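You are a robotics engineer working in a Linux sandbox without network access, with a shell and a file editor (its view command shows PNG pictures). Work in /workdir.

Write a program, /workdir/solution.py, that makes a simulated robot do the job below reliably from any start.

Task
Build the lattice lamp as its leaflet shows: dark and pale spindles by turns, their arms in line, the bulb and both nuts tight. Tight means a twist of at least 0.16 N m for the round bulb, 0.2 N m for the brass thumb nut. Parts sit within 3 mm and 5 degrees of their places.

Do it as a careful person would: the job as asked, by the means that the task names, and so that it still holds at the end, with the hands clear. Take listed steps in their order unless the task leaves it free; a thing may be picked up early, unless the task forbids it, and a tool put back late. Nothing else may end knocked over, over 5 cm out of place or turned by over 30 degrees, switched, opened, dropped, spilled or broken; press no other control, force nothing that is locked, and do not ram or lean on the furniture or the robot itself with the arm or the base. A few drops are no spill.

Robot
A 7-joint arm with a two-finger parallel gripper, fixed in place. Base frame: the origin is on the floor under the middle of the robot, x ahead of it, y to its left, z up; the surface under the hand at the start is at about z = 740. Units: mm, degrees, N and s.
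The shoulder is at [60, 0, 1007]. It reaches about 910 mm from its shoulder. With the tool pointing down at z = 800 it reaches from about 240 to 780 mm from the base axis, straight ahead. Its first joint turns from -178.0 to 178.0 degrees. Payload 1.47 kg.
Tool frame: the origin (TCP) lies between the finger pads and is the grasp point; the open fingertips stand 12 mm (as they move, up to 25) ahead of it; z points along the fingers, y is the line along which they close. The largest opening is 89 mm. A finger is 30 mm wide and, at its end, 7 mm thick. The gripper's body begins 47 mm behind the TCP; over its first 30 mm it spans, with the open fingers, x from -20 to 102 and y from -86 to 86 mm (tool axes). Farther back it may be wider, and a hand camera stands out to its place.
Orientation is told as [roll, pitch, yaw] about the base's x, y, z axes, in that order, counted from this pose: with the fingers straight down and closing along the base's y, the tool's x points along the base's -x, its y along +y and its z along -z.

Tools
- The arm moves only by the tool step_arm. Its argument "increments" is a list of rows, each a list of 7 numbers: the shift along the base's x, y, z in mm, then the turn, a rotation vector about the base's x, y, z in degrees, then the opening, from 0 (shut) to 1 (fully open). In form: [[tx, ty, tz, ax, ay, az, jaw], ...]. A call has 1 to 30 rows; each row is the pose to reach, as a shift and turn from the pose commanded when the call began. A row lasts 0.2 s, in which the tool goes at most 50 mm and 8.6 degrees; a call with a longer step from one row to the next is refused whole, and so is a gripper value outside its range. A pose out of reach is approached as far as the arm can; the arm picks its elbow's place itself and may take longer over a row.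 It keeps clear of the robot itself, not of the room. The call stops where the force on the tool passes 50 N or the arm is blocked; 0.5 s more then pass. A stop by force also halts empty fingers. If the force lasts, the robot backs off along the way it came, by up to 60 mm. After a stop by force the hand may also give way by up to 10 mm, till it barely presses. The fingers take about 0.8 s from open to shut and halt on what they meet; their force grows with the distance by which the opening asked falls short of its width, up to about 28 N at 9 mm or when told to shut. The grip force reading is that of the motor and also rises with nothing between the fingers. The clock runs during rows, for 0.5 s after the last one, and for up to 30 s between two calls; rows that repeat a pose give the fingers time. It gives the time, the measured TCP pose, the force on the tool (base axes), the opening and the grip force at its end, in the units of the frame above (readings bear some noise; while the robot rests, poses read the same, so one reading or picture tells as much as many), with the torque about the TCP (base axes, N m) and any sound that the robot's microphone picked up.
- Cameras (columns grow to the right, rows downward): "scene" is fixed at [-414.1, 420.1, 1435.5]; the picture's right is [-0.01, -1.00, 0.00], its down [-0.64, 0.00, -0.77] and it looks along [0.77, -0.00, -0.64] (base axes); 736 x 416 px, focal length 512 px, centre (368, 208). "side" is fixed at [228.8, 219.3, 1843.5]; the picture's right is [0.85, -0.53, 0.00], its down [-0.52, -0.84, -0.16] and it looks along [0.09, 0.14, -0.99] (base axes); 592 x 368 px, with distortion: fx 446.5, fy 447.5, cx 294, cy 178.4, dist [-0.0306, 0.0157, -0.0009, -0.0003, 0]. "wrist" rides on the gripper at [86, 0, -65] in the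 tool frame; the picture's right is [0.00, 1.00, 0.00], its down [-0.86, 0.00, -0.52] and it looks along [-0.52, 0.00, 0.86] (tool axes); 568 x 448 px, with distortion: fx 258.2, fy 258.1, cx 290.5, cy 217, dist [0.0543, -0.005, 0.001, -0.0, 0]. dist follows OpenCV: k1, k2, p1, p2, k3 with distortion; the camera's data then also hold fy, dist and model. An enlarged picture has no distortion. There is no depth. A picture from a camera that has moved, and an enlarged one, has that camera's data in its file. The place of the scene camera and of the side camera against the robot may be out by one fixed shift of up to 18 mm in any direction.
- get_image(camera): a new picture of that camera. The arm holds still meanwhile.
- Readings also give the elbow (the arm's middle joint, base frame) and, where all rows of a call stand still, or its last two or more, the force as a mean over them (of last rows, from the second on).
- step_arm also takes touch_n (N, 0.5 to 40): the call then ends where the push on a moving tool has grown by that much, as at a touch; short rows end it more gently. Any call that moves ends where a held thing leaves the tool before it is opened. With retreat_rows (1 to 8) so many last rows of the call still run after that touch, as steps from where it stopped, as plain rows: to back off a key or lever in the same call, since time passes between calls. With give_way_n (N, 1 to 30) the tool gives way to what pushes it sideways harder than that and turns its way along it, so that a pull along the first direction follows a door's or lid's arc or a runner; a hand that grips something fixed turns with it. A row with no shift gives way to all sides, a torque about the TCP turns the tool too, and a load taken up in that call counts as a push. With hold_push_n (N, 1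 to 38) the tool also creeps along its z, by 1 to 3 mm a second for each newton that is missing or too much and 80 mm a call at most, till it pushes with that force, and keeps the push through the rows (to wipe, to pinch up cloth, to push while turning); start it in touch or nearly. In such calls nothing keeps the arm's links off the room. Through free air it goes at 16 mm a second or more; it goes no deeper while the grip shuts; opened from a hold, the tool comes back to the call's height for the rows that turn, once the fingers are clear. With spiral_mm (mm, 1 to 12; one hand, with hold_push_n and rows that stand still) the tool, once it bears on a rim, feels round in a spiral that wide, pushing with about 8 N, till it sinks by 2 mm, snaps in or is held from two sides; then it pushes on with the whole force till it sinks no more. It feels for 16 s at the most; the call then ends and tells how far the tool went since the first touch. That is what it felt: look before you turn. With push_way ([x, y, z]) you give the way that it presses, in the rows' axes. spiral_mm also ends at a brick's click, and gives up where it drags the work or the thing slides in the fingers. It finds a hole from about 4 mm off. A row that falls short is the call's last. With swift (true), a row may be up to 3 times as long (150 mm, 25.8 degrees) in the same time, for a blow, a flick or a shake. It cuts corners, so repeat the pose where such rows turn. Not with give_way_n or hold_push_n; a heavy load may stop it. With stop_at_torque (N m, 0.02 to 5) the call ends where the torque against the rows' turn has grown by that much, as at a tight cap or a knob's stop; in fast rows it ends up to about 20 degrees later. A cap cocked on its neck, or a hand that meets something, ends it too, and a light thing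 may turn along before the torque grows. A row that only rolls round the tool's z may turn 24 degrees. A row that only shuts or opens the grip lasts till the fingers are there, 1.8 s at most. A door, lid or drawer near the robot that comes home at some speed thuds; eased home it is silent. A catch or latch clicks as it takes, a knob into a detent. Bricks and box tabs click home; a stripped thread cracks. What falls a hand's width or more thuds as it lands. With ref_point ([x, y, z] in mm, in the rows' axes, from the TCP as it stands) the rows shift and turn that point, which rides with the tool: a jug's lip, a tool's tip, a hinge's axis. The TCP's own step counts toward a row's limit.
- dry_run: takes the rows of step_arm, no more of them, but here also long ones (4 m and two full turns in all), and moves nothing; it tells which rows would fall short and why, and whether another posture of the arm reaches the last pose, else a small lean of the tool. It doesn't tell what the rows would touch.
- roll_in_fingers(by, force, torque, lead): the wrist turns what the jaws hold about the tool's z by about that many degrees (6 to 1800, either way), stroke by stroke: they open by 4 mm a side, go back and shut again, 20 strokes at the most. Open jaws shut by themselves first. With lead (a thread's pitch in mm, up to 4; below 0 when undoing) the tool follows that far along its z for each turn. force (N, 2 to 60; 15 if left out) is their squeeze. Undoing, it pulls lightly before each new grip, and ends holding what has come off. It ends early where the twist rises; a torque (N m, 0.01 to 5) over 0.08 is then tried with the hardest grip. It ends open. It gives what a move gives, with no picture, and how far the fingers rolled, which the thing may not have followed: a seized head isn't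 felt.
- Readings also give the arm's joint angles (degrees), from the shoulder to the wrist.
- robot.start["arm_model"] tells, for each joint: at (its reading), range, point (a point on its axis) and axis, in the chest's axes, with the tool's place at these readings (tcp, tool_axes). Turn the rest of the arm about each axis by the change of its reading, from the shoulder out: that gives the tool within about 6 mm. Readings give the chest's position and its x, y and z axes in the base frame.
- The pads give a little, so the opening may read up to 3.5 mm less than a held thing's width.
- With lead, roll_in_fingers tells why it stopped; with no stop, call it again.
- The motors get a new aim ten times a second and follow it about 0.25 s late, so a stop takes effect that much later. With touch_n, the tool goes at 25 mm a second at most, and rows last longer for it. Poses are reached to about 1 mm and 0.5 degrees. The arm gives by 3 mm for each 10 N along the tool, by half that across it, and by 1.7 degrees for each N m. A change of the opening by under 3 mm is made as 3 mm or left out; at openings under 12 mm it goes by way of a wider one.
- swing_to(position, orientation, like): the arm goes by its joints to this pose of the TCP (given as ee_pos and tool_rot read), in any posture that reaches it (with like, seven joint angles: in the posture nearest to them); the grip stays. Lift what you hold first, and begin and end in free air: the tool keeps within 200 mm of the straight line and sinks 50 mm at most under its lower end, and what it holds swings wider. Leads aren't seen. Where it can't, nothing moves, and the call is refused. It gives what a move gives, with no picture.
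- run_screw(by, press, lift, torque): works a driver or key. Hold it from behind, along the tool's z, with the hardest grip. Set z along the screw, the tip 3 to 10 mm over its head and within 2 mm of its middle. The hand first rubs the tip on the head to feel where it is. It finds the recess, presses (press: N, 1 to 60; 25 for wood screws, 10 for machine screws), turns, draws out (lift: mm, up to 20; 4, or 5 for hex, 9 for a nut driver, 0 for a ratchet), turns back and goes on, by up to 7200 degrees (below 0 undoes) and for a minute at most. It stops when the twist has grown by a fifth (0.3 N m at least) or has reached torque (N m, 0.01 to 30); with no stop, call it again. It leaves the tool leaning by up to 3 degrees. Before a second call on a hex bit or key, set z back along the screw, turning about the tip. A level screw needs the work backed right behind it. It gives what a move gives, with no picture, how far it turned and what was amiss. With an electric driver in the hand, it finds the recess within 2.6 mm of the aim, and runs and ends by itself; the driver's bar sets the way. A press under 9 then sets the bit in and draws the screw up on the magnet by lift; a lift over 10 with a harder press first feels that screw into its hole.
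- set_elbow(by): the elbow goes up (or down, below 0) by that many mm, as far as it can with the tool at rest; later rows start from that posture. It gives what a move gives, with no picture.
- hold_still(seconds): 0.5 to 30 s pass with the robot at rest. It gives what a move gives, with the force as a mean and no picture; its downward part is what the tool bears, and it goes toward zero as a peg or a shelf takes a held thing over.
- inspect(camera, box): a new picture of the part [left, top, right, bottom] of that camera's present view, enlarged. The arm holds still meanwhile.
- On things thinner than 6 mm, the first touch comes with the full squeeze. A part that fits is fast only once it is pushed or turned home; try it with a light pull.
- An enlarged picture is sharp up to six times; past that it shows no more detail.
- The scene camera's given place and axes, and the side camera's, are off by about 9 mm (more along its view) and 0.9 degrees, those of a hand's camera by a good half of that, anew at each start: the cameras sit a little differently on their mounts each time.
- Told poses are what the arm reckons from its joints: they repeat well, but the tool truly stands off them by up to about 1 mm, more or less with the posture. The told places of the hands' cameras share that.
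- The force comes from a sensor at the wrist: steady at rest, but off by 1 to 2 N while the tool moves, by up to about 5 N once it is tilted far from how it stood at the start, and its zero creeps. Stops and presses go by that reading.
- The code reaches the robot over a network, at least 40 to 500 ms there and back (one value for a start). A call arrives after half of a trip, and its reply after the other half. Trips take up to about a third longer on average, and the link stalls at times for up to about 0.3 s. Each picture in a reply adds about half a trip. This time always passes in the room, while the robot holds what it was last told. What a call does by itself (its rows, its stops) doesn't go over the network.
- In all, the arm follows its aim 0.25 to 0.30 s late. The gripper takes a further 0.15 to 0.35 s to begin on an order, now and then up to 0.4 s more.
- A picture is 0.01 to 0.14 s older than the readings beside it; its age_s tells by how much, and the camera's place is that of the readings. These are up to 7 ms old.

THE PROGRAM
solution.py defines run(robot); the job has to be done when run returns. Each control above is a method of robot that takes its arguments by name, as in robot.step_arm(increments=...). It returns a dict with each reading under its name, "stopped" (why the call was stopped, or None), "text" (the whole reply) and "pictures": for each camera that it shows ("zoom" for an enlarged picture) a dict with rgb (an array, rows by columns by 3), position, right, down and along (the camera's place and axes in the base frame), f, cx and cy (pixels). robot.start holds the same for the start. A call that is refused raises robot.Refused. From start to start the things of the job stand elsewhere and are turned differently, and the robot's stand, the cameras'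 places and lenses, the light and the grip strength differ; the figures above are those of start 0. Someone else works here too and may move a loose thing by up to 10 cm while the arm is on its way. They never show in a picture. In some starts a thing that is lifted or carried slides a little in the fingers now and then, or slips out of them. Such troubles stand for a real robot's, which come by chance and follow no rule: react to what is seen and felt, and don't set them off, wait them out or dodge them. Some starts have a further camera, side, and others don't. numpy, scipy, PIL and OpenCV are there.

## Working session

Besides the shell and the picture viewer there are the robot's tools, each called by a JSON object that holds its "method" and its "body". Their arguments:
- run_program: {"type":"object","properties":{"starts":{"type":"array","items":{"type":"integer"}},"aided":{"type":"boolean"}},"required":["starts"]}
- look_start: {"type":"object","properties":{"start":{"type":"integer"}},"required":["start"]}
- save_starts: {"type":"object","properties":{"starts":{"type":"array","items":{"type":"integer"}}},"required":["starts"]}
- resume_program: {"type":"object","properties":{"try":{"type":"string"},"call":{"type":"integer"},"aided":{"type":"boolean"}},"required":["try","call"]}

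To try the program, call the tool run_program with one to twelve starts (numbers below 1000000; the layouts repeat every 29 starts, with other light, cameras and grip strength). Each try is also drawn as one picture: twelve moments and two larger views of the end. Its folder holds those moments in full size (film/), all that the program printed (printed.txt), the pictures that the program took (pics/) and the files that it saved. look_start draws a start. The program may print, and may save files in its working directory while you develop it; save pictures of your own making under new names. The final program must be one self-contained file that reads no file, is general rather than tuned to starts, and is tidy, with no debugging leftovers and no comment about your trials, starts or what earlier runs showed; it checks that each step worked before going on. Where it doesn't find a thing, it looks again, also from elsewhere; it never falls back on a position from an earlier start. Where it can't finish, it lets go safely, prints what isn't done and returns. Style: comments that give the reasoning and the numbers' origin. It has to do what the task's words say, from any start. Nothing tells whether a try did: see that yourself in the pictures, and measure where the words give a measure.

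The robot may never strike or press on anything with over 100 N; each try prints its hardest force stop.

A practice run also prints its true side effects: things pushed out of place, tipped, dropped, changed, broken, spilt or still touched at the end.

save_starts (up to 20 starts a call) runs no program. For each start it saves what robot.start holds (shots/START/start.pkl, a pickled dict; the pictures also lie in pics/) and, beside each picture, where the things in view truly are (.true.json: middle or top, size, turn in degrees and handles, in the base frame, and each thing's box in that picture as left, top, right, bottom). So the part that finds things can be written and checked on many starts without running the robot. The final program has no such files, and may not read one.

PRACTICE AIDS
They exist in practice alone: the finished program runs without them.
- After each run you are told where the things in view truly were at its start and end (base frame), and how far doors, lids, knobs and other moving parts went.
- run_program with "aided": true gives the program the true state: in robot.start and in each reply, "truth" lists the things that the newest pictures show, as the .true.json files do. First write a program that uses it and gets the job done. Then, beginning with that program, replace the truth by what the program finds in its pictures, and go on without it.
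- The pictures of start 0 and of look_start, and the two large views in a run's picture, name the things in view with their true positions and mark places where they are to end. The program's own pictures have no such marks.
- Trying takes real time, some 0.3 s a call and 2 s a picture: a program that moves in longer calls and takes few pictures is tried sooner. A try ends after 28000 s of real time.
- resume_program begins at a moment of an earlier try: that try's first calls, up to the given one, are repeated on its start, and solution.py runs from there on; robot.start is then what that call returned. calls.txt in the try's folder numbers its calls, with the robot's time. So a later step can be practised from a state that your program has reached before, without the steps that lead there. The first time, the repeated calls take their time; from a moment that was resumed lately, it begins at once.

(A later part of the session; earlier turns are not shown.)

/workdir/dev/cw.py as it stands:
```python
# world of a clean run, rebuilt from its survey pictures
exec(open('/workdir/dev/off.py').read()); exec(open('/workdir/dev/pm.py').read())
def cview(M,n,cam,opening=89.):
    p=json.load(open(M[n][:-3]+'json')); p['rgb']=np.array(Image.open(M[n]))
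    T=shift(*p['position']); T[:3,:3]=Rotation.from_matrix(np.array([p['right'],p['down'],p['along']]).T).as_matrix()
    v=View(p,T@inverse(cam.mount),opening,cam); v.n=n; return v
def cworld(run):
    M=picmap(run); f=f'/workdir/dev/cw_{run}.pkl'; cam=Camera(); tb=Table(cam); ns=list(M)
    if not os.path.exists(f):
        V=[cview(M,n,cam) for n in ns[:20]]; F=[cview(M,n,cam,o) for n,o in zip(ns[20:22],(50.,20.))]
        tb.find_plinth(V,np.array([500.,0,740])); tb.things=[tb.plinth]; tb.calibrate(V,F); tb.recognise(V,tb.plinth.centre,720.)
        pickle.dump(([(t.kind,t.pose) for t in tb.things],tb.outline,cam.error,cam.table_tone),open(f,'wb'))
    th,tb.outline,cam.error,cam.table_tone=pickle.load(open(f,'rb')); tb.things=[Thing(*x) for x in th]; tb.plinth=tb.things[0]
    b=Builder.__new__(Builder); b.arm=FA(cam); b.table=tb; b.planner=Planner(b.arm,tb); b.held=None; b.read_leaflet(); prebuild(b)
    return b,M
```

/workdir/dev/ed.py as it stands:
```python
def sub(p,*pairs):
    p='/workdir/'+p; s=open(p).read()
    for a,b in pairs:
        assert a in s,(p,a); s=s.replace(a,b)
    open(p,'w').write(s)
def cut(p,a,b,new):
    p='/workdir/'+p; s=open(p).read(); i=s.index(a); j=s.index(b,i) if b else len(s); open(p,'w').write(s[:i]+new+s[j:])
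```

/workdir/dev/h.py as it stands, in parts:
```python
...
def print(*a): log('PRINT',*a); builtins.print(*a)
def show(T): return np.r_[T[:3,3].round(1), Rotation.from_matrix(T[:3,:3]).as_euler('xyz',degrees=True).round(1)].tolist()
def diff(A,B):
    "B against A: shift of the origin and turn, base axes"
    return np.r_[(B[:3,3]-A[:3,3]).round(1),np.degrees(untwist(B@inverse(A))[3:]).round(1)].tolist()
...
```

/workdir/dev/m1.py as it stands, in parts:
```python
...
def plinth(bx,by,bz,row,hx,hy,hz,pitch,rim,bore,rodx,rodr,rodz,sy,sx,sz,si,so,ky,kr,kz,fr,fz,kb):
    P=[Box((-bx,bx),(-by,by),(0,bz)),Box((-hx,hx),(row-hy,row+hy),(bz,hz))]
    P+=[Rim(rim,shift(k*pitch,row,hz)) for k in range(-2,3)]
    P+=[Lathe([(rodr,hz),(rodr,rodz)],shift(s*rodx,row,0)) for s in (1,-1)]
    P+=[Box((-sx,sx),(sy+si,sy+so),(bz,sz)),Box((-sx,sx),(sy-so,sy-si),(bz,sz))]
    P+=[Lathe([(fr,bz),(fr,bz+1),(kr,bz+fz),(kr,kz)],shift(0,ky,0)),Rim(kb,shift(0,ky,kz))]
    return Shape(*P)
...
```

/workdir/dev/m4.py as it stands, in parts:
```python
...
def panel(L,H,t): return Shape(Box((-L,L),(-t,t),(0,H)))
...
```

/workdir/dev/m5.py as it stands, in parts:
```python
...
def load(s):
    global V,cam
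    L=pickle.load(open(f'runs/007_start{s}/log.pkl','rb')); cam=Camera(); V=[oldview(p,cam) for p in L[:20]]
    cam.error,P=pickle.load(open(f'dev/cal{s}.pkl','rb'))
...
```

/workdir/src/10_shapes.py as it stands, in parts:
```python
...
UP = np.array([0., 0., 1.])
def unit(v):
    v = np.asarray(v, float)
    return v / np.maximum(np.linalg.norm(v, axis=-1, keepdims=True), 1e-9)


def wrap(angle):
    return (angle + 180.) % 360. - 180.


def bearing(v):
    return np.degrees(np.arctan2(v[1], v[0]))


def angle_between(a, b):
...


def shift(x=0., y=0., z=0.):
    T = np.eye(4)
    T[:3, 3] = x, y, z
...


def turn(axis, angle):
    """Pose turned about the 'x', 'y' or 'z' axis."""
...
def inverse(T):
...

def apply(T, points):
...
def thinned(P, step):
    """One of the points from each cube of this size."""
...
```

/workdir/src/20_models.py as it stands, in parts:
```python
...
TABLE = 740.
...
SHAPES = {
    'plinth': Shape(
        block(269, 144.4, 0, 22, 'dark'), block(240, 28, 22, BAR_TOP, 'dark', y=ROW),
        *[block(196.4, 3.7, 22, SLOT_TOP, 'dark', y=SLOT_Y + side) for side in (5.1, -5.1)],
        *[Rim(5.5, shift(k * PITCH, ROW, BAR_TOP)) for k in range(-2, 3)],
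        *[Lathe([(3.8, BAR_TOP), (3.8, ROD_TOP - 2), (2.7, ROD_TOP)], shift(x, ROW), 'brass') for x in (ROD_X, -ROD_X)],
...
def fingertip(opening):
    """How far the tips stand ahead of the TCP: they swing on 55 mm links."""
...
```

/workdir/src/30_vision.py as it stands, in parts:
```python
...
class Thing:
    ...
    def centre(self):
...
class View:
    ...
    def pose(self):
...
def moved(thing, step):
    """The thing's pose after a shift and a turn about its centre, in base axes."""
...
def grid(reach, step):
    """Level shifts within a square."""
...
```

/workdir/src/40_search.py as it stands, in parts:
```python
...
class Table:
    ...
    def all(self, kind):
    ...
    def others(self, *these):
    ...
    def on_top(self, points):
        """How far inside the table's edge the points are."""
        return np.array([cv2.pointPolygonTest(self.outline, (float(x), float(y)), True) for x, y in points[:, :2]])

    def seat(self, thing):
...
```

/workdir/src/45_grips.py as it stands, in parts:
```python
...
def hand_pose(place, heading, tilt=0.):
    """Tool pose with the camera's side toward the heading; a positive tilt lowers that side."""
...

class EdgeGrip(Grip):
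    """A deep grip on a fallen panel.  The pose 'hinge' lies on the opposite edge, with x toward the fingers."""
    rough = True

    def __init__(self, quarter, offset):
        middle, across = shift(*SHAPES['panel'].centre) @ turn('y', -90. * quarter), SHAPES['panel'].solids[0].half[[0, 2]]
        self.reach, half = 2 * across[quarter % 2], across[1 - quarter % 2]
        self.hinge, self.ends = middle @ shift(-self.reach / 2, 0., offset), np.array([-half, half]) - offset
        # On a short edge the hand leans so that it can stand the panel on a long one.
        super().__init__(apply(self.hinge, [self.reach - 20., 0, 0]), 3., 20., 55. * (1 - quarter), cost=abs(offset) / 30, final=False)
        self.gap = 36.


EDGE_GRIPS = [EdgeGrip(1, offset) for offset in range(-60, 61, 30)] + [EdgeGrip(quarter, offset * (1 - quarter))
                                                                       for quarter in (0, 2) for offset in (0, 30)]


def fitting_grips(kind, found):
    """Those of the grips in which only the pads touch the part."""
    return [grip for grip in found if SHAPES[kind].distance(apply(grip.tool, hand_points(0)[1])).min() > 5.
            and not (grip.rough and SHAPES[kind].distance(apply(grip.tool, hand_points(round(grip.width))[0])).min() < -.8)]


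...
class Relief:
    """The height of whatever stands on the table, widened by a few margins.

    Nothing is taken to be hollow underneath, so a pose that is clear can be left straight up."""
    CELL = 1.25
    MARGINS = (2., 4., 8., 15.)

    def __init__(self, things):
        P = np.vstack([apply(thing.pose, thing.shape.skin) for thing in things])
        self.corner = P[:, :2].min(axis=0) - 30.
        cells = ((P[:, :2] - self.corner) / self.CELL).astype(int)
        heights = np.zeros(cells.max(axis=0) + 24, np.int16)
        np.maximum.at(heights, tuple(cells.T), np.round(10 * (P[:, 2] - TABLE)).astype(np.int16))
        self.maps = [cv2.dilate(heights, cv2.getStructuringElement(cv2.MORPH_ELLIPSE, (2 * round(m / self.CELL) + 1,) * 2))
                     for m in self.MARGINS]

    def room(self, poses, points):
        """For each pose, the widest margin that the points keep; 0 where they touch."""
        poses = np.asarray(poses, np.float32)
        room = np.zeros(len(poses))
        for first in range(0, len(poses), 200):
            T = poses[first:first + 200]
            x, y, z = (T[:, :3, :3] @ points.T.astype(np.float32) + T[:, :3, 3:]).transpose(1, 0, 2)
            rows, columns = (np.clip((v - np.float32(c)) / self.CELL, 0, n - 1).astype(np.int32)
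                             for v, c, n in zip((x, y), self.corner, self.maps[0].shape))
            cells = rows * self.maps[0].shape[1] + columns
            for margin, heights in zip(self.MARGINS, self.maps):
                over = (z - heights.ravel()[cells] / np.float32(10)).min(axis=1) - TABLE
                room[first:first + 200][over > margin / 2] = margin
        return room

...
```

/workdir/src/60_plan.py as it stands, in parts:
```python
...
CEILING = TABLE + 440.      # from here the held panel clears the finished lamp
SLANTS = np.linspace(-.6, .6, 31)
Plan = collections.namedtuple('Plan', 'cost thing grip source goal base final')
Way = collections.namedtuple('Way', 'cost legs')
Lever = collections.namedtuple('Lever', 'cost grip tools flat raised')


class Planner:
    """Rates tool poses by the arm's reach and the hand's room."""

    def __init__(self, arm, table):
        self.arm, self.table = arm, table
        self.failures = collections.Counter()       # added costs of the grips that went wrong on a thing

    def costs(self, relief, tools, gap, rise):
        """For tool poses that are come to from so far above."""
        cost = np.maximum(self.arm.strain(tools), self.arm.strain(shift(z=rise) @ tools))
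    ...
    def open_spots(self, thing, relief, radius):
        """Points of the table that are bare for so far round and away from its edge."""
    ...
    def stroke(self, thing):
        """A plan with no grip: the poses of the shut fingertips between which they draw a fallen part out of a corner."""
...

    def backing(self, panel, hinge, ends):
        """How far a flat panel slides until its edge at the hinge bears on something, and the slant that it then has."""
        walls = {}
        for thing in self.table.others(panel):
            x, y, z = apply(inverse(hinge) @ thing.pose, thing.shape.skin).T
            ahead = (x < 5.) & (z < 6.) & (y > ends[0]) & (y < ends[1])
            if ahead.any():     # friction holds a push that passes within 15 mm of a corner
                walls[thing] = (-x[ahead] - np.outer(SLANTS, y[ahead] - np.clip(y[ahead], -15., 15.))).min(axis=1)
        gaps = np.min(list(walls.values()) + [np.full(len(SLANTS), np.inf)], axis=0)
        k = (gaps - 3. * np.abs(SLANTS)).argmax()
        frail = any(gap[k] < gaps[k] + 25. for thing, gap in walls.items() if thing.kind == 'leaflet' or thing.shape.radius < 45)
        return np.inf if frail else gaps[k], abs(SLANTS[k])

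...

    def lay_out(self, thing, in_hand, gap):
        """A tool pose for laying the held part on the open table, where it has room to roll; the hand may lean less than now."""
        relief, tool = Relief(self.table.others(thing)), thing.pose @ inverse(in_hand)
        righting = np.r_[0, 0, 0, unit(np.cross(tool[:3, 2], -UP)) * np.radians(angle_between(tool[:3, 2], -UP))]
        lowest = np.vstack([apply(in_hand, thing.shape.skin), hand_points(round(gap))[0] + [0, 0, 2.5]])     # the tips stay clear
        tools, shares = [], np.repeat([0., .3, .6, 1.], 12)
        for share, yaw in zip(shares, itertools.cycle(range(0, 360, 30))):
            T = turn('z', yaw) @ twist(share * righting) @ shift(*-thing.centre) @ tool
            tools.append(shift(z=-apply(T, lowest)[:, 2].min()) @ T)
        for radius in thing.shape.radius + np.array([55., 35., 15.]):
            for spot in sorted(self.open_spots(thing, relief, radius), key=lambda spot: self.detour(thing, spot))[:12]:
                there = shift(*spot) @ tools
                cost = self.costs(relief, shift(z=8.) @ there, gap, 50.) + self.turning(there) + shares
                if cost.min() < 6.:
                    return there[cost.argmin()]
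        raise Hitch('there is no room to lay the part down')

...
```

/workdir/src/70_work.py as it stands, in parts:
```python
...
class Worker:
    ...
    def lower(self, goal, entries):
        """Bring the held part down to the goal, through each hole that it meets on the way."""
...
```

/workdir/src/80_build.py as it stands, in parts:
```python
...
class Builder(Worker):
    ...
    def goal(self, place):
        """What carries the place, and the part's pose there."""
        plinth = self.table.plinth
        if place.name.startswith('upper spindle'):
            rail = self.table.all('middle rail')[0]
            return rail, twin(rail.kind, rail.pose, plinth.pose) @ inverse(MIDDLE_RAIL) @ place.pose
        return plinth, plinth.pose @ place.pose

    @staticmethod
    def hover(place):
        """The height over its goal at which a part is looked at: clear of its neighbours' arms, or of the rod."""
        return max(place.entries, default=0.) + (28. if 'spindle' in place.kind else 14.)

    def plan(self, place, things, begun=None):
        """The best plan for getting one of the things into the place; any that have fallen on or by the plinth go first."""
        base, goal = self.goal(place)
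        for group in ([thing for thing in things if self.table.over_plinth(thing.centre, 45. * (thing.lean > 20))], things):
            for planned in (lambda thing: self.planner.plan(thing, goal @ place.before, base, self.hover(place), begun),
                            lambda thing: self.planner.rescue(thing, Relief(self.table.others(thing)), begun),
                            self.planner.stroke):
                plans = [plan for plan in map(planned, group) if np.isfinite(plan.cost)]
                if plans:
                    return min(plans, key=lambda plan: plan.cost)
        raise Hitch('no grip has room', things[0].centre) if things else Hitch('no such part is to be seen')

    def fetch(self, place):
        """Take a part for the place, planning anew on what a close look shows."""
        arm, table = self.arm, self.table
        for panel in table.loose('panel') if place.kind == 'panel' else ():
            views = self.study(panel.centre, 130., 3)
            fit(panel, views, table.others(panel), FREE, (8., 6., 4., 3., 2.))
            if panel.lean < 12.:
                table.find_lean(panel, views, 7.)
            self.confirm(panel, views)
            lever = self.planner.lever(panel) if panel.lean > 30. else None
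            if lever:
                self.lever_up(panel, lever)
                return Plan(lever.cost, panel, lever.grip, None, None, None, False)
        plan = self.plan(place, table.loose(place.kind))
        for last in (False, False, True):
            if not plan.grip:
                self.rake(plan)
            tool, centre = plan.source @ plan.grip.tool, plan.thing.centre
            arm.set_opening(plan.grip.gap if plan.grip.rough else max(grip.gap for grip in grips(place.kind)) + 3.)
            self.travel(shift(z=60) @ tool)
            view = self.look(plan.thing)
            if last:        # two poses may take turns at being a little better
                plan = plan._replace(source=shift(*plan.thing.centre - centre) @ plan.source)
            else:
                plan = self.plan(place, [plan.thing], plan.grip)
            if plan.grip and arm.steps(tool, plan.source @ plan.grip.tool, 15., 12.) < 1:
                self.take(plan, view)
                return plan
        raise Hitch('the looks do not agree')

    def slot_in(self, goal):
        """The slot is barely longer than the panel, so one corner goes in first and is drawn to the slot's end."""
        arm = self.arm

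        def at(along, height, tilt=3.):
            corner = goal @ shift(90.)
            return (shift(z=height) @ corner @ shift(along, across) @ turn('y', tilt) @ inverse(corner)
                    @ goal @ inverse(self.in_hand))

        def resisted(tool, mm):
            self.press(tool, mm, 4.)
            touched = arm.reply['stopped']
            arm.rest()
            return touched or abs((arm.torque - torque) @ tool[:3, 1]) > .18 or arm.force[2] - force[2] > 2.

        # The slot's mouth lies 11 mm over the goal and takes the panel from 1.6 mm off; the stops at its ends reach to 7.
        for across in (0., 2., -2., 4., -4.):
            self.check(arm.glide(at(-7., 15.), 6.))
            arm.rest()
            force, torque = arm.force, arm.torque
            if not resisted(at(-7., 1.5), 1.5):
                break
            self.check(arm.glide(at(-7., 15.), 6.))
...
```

View /workdir/v/m.png

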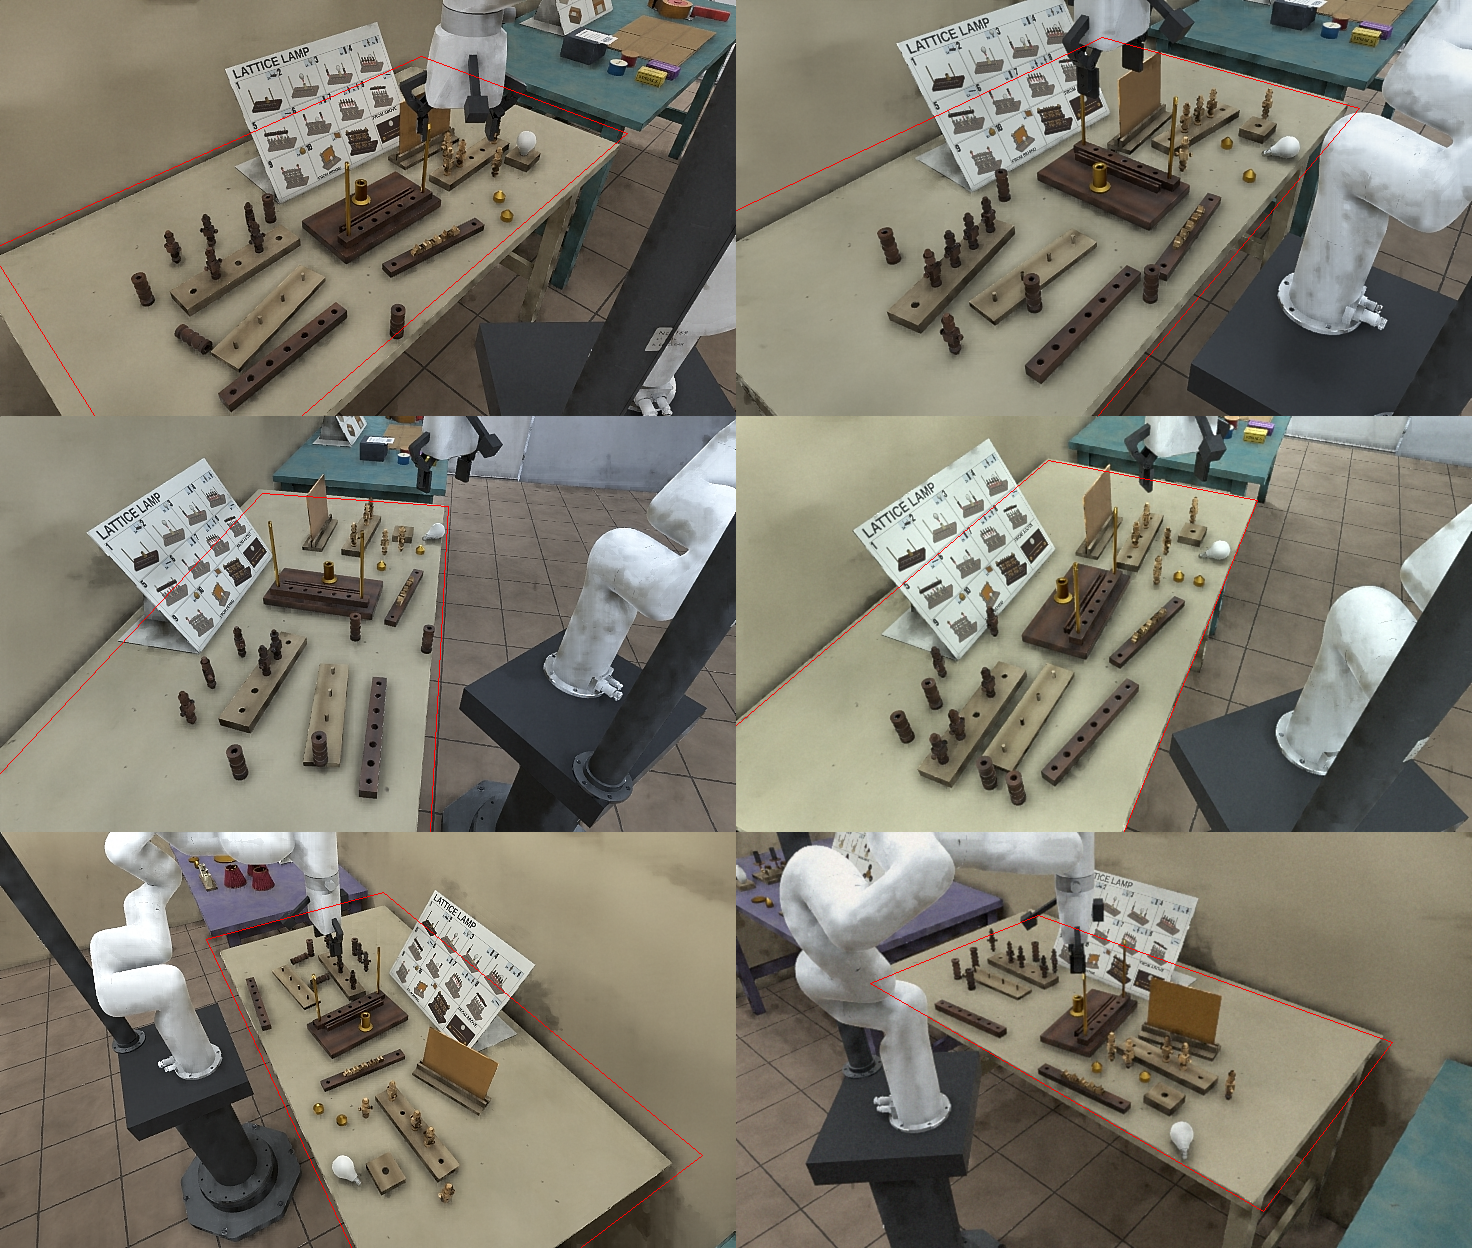

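```bash
cd /workdir; cp -r src src_bak_2015; python3 - <<'E'
exec(open('dev/ed.py').read())
import re
# --- table
sub('src/40_search.py',('''        return np.array([cv2.pointPolygonTest(self.outline, (float(x), float(y)), True) for x, y in points[:, :2]])
''','''        inward = unit(np.roll(self.outline, -1, axis=0) - self.outline)
        return (points[..., :2] @ inward.T - (self.outline * inward).sum(axis=1)).min(axis=-1)

    def beyond(self, points):
        """Whether the points lie over the open floor by the table's near edge; the robot's own stand reaches out 250 mm."""
        return (self.on_top(points) < -12.) & (np.abs(np.linalg.norm(points[..., :2], axis=-1) - 525.) < 225.)
'''))
# --- grips, relief
s=open('src/45_grips.py').read()
a=s.index('class EdgeGrip'); b=s.index('def fitting_grips')
s=s[:a]+'''class EdgeGrip(Grip):
    """A deep grip on a fallen panel.  The pose 'hinge' lies on the opposite edge, with x toward the fingers."""
    rough = True

    def __init__(self, quarter, offset):
        middle = shift(*SHAPES['panel'].centre) @ turn('y', -90. * quarter)
        self.reach = 2 * SHAPES['panel'].solids[0].half[2 * (quarter % 2)]
        self.hinge = middle @ shift(-self.reach / 2, 0., offset)
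        # On a short edge the hand leans so that it can stand the panel on a long one.
        super().__init__(apply(self.hinge, [self.reach - 20., 0, 0]), 3., 20., 55. * (1 - quarter),
                         cost=abs(offset) / 30, final=False)


EDGE_GRIPS = ([EdgeGrip(1, offset) for offset in range(-60, 61, 30)]
              + [EdgeGrip(quarter, offset * (1 - quarter)) for quarter in (0, 2) for offset in (0, 30)])


'''+s[b:]
open('src/45_grips.py','w').write(s)
sub('src/45_grips.py',('''    Nothing is taken to be hollow underneath, so a pose that is clear can be left straight up."""''',
'''    Nothing is taken to be hollow underneath, so a pose that is clear can be left straight up.
    Where the test 'beyond' tells that there is no table, the hand may go 40 mm lower."""'''),
('''    def __init__(self, things):
        P = np''','''    def __init__(self, things, beyond=None):
        self.beyond = beyond
        P = np'''),
('''    def room(self, poses, points):
''','''    def cells(self, x, y):
        rows, columns = (np.clip((v - np.float32(c)) / self.CELL, 0, n - 1).astype(np.int32)
                         for v, c, n in zip((x, y), self.corner, self.maps[0].shape))
        return rows * self.maps[0].shape[1] + columns

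    def overlaps(self, poses, points):
        """For each pose, how many of the points lie over a thing."""
        x, y = np.moveaxis(poses[..., :2, :3] @ points.T + poses[..., :2, 3:], -2, 0)
        return (self.maps[0].ravel()[self.cells(x, y)] > 0).sum(axis=-1)

    def room(self, poses, points):
'''),
('''            rows, columns = (np.clip((v - np.float32(c)) / self.CELL, 0, n - 1).astype(np.int32)
                             for v, c, n in zip((x, y), self.corner, self.maps[0].shape))
            cells = rows * self.maps[0].shape[1] + columns
''','''            cells = self.cells(x, y)
            if self.beyond:
                z = z + 40. * self.beyond(np.stack([x, y], axis=-1))
'''))
# --- plan
s=open('src/60_plan.py').read()
a=s.index('    def backing('); b=s.index('    def lay_out(')
s=s[:a]+'''    @staticmethod
    def levers(pose, grip):
        """Ways to pinch an edge of a fallen panel and turn it up about the opposite one.

        The hand meets the panel at the wedge angle; the wider that is, the more likely the pads squeeze it out."""
        lying = pose @ grip.hinge @ turn('x', -90. * np.sign(pose[2, 1]))       # z is the normal of its upper face
        heading = 90. * np.sign((inverse(lying) @ pose @ grip.tool)[1, 0])
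        slope = 90. - angle_between(lying[:3, 0], UP)

        def at(lift, wedge, depth, back=0.):
            """The edge lies so deep on the lower pad, and the upper pad's tip on the panel's face."""
            width = (depth * np.sin(np.radians(wedge)) + 3.) / np.cos(np.radians(wedge))
            return (lying @ turn('y', -lift) @ shift(grip.reach + back, 0., -1.5) @ turn('y', 90. - wedge)
                    @ shift(-width / 2, 0., fingertip(width) - depth) @ hand_pose((0, 0, 0), heading))

        for wedge, depth, steep in itertools.product((10., 20., 30., 38.), (13., 8.), (82., 66.)):
            tools = [at(0., wedge, depth, 20.)]
            tools += [at(lift, max(wedge - lift, 0.), depth) for lift in np.linspace(0., steep - slope, 7)]
            raised = lying @ turn('y', slope - steep) @ inverse(lying) @ pose
            cost = (wedge / 16.) ** 2 + 20. / depth + (82. - steep) / 12. + abs(lying[2, 3] - TABLE) / 12.
            yield Lever(cost + grip.cost, grip, tools + [raised @ grip.tool])

    def lever(self, panel, pose):
        """The best way to take up the fallen panel from this pose, if an edge is propped up or overhangs the table."""
        relief, middle = Relief(self.table.others(panel), self.table.beyond), shift(*panel.shape.centre)
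        levers = [lever for flip in [np.eye(4)] + [turn(axis, 180.) for axis in 'xyz'] for grip in EDGE_GRIPS
                  for lever in self.levers(pose @ middle @ flip @ inverse(middle), grip)]
        tools, worst = np.array([lever.tools for lever in levers]), np.zeros(len(levers))
        for step in tools.transpose(1, 0, 2, 3):
            open_ = np.isfinite(worst)
            if open_.any():
                worst[open_] = np.maximum(worst[open_], self.costs(relief, step[open_], EDGE_GRIPS[0].gap, 20.))
        cost = worst + [lever.cost + self.failures[panel, lever.grip] for lever in levers]
        return levers[cost.argmin()]._replace(cost=cost.min()) if np.isfinite(cost.min()) else None

    def slide(self, panel):
        """A plan with no grip: the poses of the open fingertips between which they draw a fallen panel
        part way over the table's edge, or else to where the way there is free."""
        table, relief = self.table, Relief(self.table.others(panel))
        flat = moved(panel, np.r_[0, 0, TABLE + 1.5 - panel.centre[2],
                                  np.cross(panel.pose[:3, 1] * np.sign(panel.pose[2, 1]), UP)])
        start = np.r_[panel.centre[:2], bearing(flat[:3, 0])]
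        face = apply(turn('z', -start[2]) @ shift(*-panel.centre) @ flat, thinned(panel.shape.skin, 9.))

        def poses(places):
            return np.array([shift(x, y, TABLE + 3.) @ turn('z', yaw) for x, y, yaw in places])

        def length(a, b):
            """Of the straight way between two places; endless if the panel would run into or further onto something."""
            way = np.linalg.norm((b - a) * [1., 1., 2.])
            overlaps = relief.overlaps(poses(np.linspace(a, b, int(way / 15.) + 2)), face)
            return np.inf if overlaps[-1] or (np.diff(overlaps) > 0).any() else way

        goals = []
        for corner, end, opposite in zip(*(np.roll(table.outline, k, axis=0) for k in (0, 1, -1))):
            for along, (half, yaw) in itertools.product(np.linspace(.1, .9, 25), ((75., 0.), (90., 90.))):
                spot = corner + along * (end - corner) + (half - 38.) * unit(opposite - corner)
                if table.beyond(spot - 60. * unit(opposite - corner)):
                    goals.append(np.r_[spot, start[2] + wrap(2 * (bearing(end - corner) + yaw - start[2])) / 2])
        return goals, start, length, poses, flat

'''+s[b:]
open('src/60_plan.py','w').write(s)
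sub('src/60_plan.py',("SLANTS = np.linspace(-.6, .6, 31)\n",""),("'cost grip tools flat raised'","'cost grip tools'"))
E
grep -n -A8 "^def moved\|^def bearing\|^def unit\|^def wrap\|^def thinned\|^def grid" src/*.py | cut -d- -f3-; grep -n "on_top" src/*.py; cat dev/off.py
cat > dev/t64.py <<'E'
exec(open('/workdir/dev/cw.py').read())
for run in ('046_start113','045_start110'):
    b,M=cworld(run); tb=b.table; p=tb.all('panel')[0]; p.pose=pickle.load(open(f'dev/fp_{run}.pkl','rb')); print(run,show(p.pose))
    t0=time.time(); L=b.planner.lever(p,p.pose); print(L and (L.cost,L.grip.point),time.time()-t0)
    if L:
        for T in L.tools:
            f=apply(inverse(p.pose)@T,[[0,s*L.grip.gap/2,fingertip(L.grip.gap)] for s in(1,-1)]); print('  ',show(T),f.round(1).tolist())
    goals,start,length,poses,flat=b.planner.slide(p)
    for g in goals:
        T=poses([g])[0]@shift(z=-1.5)@turn('x',90)@shift(*-p.shape.centre); t0=time.time(); L=b.planner.lever(p,T)
        print(g.round(),round(length(start,g),0),round(length(g,g)),L and round(L.cost,1),L and show(L.tools[1]),round(time.time()-t0,1)) if np.isfinite(length(g,g)) else print(g.round(),'blocked')
E
python3 dev/t64.py
```

```text
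src/10_shapes.py:24:def unit(v):
    v = np.asarray(v, float)
    return v / np.maximum(np.linalg.norm(v, axis=-1, keepdims=True), 1e-9)


src/10_shapes.py:29:def wrap(angle):
    return (angle + 180.) % 360. - 180.


src/10_shapes.py:33:def bearing(v):
    return np.degrees(np.arctan2(v[1], v[0]))


def angle_between(a, b):
    return np.degrees(np.arccos(np.clip(np.dot(unit(a), unit(b)), -1., 1.)))


def shift(x=0., y=0., z=0.):

src/10_shapes.py:91:def thinned(P, step):
    """One of the points from each cube of this size."""
    return P[np.unique(np.round(P / step), axis=0, return_index=True)[1]]


class Box:
    """A block; the spans are given in the frame 'at'."""

    def __init__(self, x, y, z, at=np.eye(4), colour=None):

src/30_vision.py:193:def moved(thing, step):
    """The thing's pose after a shift and a turn about its centre, in base axes."""
    return shift(*thing.centre) @ twist(step) @ shift(*-thing.centre) @ thing.pose


def doubt(spreads, frame=np.eye(4)):
    """Inverse covariance from three spreads in mm and three in degrees along a frame's axes."""
    axes = np.kron(np.eye(2), frame[:3, :3])
    return axes @ np.diag(1 / np.r_[spreads[:3], np.radians(spreads[3:])] ** 2) @ axes.T

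src/30_vision.py:272:def grid(reach, step):
    """Level shifts within a square."""
    ticks = np.arange(-round(reach / step), round(reach / step) + 1) * step
    return np.array([[x, y, 0.] for x in ticks for y in ticks])


def finger_sightings(views):
    return [(Thing('fingers', view.tool, finger_outline(view.opening)), [view], (), doubt([.01] * 6)) for view in views]

src/40_search.py:226:    def on_top(self, points):
src/40_search.py:233:        return (self.on_top(points) < -12.) & (np.abs(np.linalg.norm(points[..., :2], axis=-1) - 525.) < 225.)
src/60_plan.py:80:        spots = spots[self.table.on_top(spots) > thing.shape.radius + 40]
src/60_plan.py:177:            if cost.min() < best.cost and self.table.on_top(there.centre[None]) > 40.:
exec(open('/workdir/dev/dv.py').read())
class FA(Arm):
    def __init__(s,cam): s.shoulder=np.array([60,0,1007.]); s.joints=np.zeros(7); s.pose=hand_pose((400,100,1080),90); s.camera=cam; s.opening=40.
def world(s):
    cam=Camera(); th,ol,cam.error,cam.table_tone=pickle.load(open(f'/workdir/dev/world{s}.pkl','rb'))
    tb=Table(cam); tb.things=[Thing(*x) for x in th]; tb.plinth=tb.things[0]; tb.outline=ol
    b=Builder.__new__(Builder); b.arm=FA(cam); b.table=tb; b.planner=Planner(b.arm,tb); b.held=None; b.read_leaflet(); return b
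def prebuild(b,upto='panel'):
    for p in b.places:
        if p.name==upto: return p
        L=b.table.loose(p.kind)
        if not L: L=[Thing(p.kind,np.eye(4))]; b.table.things+=L
        L[0].pose=b.goal(p)[1]; L[0].place=p.name
def ckworld(run,n):
    d=pickle.load(open(glob.glob(f'/workdir/runs/*{run}')[-1]+f'/ck/{n}.pkl','rb')); cam=Camera(); cam.error=d['error']; cam.mount=d['mount']
    tb=Table(cam); tb.outline=d['outline']
    for k,T,p in d['things']: t=Thing(k,T); t.place=p; tb.things.append(t)
    tb.plinth=tb.things[0]
    b=Builder.__new__(Builder); b.arm=FA(cam); b.table=tb; b.planner=Planner(b.arm,tb); b.held=None; b.read_leaflet(); return b
046_start113 [705.3, -338.7, 743.7, 73.78, -1.78, -72.97]
(np.float64(4.518925745849054), array([  0. ,   0. , 129.5])) 0.600684642791748
   [541.9, -386.9, 799.7, -126.22, -1.78, -72.97] [[0.0, -11.2, 159.0], [0.0, 6.6, 152.5]]
   [560.3, -381.4, 794.1, -126.22, -1.78, -72.97] [[-0.0, -11.2, 139.0], [-0.0, 6.6, 132.5]]
   [569.3, -377.9, 819.5, -126.22, -1.78, -72.97] [[0.0, 15.9, 136.9], [0.0, 33.7, 130.4]]
   [583.3, -372.8, 843.1, -128.15, -1.78, -72.97] [[0.0, 42.0, 129.7], [0.0, 59.6, 122.6]]
   [603.4, -365.9, 865.3, -139.12, -1.78, -72.97] [[-0.0, 65.9, 119.3], [-0.0, 81.8, 109.0]]
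   [627.2, -358.0, 883.2, -150.08, -1.78, -72.97] [[-0.0, 87.4, 104.6], [-0.0, 101.1, 91.5]]
   [653.9, -349.5, 895.9, -161.04, -1.78, -72.97] [[0.0, 105.7, 86.1], [0.0, 116.6, 70.6]]
   [682.4, -340.5, 903.0, -172.01, -1.78, -72.97] [[0.0, 120.1, 64.4], [0.0, 127.9, 47.1]]
   [686.3, -340.2, 876.3, -172.01, -1.78, -72.97] [[0.0, 95.5, 53.4], [0.0, 103.3, 36.0]]
[ 273. -661.  -90.] inf 0 5.5 [188.4, -660.6, 747.7, -110.0, 0.0, -90.0] 0.4
[ 273. -613.  -90.] blocked
[ 273. -565.  -90.] blocked
[ 273. -517.  -90.] blocked
[ 273. -469.  -90.] blocked
[ 273. -421.  -90.] blocked
[ 273. -373.  -90.] inf 0 5.2 [188.4, -373.2, 747.7, -110.0, 0.0, -90.0] 0.5
[ 273. -325.  -90.] inf 0 5.9 [190.6, -325.3, 750.7, -120.0, -0.0, -90.0] 0.4
[ 273. -277.  -90.] inf 0 7.2 [188.4, -337.4, 747.7, -110.0, 0.0, -90.0] 0.3
[ 273. -229.  -90.] inf 0 None None 0.3
[273. 250. -90.] inf 0 10.1 [193.0, 309.5, 752.9, 128.0, 0.0, 90.0] 0.3
[273. 297. -90.] inf 0 6.9 [190.6, 327.4, 750.7, 120.0, 0.0, 90.0] 0.4
[273. 345. -90.] inf 0 5.2 [188.4, 345.3, 747.7, -110.0, 0.0, -90.0] 0.5
[273. 393. -90.] inf 0 5.2 [188.4, 393.2, 747.7, -110.0, 0.0, -90.0] 0.6
[273. 441. -90.] inf 0 5.2 [188.4, 441.1, 747.7, -110.0, 0.0, -90.0] 0.5
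[273. 489. -90.] inf 0 5.3 [188.4, 489.0, 747.7, -110.0, 0.0, -90.0] 0.5
[325. 596.   0.] inf 0 None None 0.2
[355. 596.   0.] inf 0 None None 0.2
045_start110 [107.7, 498.6, 750.9, 82.66, 5.6, 112.97]
None 0.20200657844543457
[-42. 544.  45.] 257.0 0 6.8 [-115.4, 470.1, 748.6, 110.0, 0.0, 135.0] 0.3
[-25. 560.  45.] 245.0 0 None None 0.2
[ -9. 577.  45.] 234.0 0 None None 0.2
[  8. 593.  45.] 226.0 0 None None 0.2
[ 24. 610.  45.] 219.0 0 None None 0.2
[ 41. 626.  45.] 215.0 0 None None 0.2
[ 57. 643.  45.] 214.0 0 None None 0.2
[ 74. 659.  45.] 215.0 0 None None 0.2
[ 90. 676.  45.] 218.0 0 None None 0.2
[107. 692.  45.] 224.0 0 None None 0.2
[ 696. -241.  135.] blocked
[ 665. -209.  135.] blocked
[ 633. -178.  135.] blocked
[ 602. -146.  135.] blocked
[ 570. -115.  135.] blocked
[539. -83. 135.] blocked
[507. -52. 135.] inf 0 5.8 [447.7, -111.5, 747.7, 110.0, 0.0, 135.0] 0.6
[476. -20. 135.] inf 0 5.8 [416.2, -80.0, 747.7, 110.0, 0.0, 135.0] 0.5
[444.  11. 135.] inf 0 6.6 [386.3, -46.9, 750.7, 120.0, -0.0, 135.0] 0.4
[413.  43. 135.] inf 0 8.5 [397.2, -57.9, 750.7, 120.0, -0.0, 135.0] 0.3
[381.  74. 135.] inf 0 None None 0.3
[350. 106. 135.] inf 0 None None 0.2
[ 98. 358. 135.] 192.0 0 None None 0.2
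[ 66. 389. 135.] 182.0 0 10.4 [-32.5, 375.2, 752.9, 128.0, -0.0, 135.0] 0.3
[ 35. 421. 135.] 182.0 0 7.4 [-44.5, 383.8, 750.7, -120.0, 0.0, -45.0] 0.4
[  3. 452. 135.] 193.0 0 6.3 [-54.7, 394.1, 750.7, -120.0, 0.0, -45.0] 0.4
```

```bash
cd /workdir; python3 - <<'E'
exec(open('dev/ed.py').read())
s=open('src/60_plan.py').read()
a=s.index('    def slide('); b=s.index('    def lay_out(')
s=s[:a]+'''    def overhangs(self, panel, relief):
        """Places, as x, y and yaw, at which the flat panel juts 38 mm over the table's edge, each with the cost of taking it."""
        table, lying = self.table, turn('x', 90.) @ shift(*-panel.shape.centre)
        for corner, end, opposite in zip(*(np.roll(table.outline, k, axis=0) for k in (0, 1, -1))):
            for along, (half, yaw) in itertools.product(np.linspace(.1, .9, 25), ((75., 0.), (90., 90.))):
                edge = corner + along * (end - corner) - 38. * unit(opposite - corner)
                place = np.r_[edge + half * unit(opposite - corner), bearing(end - corner) + yaw]
                pose = on_table(place) @ shift(z=1.5) @ lying
                if table.beyond(edge) and relief.room([shift(z=6.) @ pose], panel.shape.skin)[0] > 4:
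                    lever = self.lever(panel, pose)
                    if lever:
                        yield place, lever.cost

    def slide(self, panel):
        """A plan with no grip: the poses of the open fingertips between which they draw a fallen panel
        part way over the table's edge, or else to a place from where the way there is free."""
        relief = Relief(self.table.others(panel))
        start, face = np.r_[panel.centre[:2], bearing(panel.pose[:3, 0])], grid(90., 7.5)
        face = face[np.abs(face[:, 1]) < 76.]

        def way(a, b, mm):
            change = np.r_[(b - a)[:2], wrap(2 * (b - a)[2]) / 2]
            return np.array([on_table(a + t * change) for t in np.linspace(0, 1, int(np.abs(change * [1, 1, 2]).max() / mm) + 2)])

        def length(a, b):
            """In steps of 15 mm; endless if the panel would run into something, or further onto its prop."""
            overlaps = relief.overlaps(way(a, b, 15.), face)
            return np.inf if overlaps[-1] or (np.diff(overlaps) > 0).any() else len(overlaps)

        goals = list(self.overhangs(panel, relief))
        legs = [(length(start, goal) + 4. * cost, goal) for goal, cost in goals]
        for spot, yaw in itertools.product(self.open_spots(panel, relief, 70.)[::2], range(0, 180, 45)):
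            via = np.r_[spot[:2], yaw]
            if np.linalg.norm((via - start)[:2]) < 300. and np.isfinite(first := length(start, via)):
                legs.append((first + 15. + min((length(via, goal) + 4. * cost for goal, cost in goals), default=np.inf), via))
        hands = np.array([hand_pose((0, 0, panel.centre[2] - TABLE + 1.5), heading, tilt) @ shift(16. * np.sign(tilt), 0, -fingertip(SPREAD))
                          for heading in range(0, 360, 30) for tilt in (0, 20, -20, 35, -35)])
        for cost, end in sorted(legs, key=lambda leg: leg[0])[:20]:
            poses = way(start, end, 50.)
            worst = np.max([self.costs(relief, shift(z=9.) @ pose @ hands, SPREAD, 30.) for pose in poses], axis=0) - 3. * hands[:, 2, 2]
            if np.isfinite(cost + worst.min()):
                return Plan(cost, panel, None, poses[0] @ hands[worst.argmin()], poses[-1] @ hands[worst.argmin()], None, False)
        return self.stroke(panel)

'''+s[b:]
open('src/60_plan.py','w').write(s)
sub('src/60_plan.py',("Plan = collections","SPREAD = 46.        # the opening with which the fingertips steer a sliding panel\nPlan = collections"),
("- 3. * hands[:, 2, 2]","+ 3. * hands[:, 2, 2]"),
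('''class Planner:
''','''def on_table(place):
    return shift(*place[:2], TABLE) @ turn('z', place[2])


class Planner:
'''))
E
cat > dev/t64.py <<'E'
exec(open('/workdir/dev/cw.py').read())
Planner.stroke=lambda s,t:None
rng=np.random.default_rng(int(sys.argv[1]))
for run in sys.argv[2:]:
    b,M=cworld(run); tb=b.table; p=tb.all('panel')[0]; rel=Relief(tb.others(p)); k=0; home=p.centre[:2].copy()
    while k<7:
        if k==0 and os.path.exists(f'dev/fp_{run}.pkl'): p.pose=pickle.load(open(f'dev/fp_{run}.pkl','rb')); c=p.centre[:2]
        else:
            t=rng.uniform(); c=t*home+(1-t)*tb.plinth.centre[:2]+rng.normal(0,110,2); p.pose=shift(*c,741.5)@turn('z',rng.uniform(0,360))@turn('x',90)@shift(*-p.shape.centre)
            if tb.on_top(p.centre[None])[0]<60 or rel.room([shift(z=3)@p.pose],p.shape.skin)[0]==0: continue
        k+=1; t0=time.time(); P=b.planner.slide(p)
        print(run,c.round(),P and (round(P.cost),show(P.source),show(P.goal),round(float(tb.on_top(P.goal[:3,3])))),round(time.time()-t0,1),flush=True)
E
nproc; python3 dev/t64.py 0 046_start113 > /tmp/a.txt & python3 dev/t64.py 1 045_start110; wait; cat /tmp/a.txt
```

```text
2
045_start110 [176. 528.] (38, [175.6, 528.3, 785.1, 180.0, 0.0, -7.03], [3.4, 452.2, 785.1, 180.0, 0.0, 15.0], 37) 12.7
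045_start110 [951. 217.] None 13.5
045_start110 [943. 171.] None 13.4
045_start110 [968. 169.] None 13.5
045_start110 [538. -37.] (32, [538.5, -37.0, 766.2, 180.0, 0.0, 16.23], [507.4, -51.8, 766.2, -180.0, 0.0, 75.0], 37) 13.3
045_start110 [917. 199.] None 13.3
045_start110 [358. 135.] (35, [358.0, 135.5, 766.2, -180.0, 0.0, -94.41], [475.9, -20.3, 766.2, 180.0, 0.0, -105.0], 37) 12.5
046_start113 [ 636. -359.] None 9.4
046_start113 [ 777. -475.] None 9.7
046_start113 [ 514. -727.] None 9.9
046_start113 [ 852. -532.] None 10.0
046_start113 [ 323. -268.] (29, [323.0, -267.6, 766.2, -180.0, 0.0, -170.95], [272.9, -325.3, 766.2, -180.0, 0.0, -150.0], 37) 9.0
046_start113 [ 547. -688.] None 9.7
046_start113 [ 799. -497.] None 9.8
```

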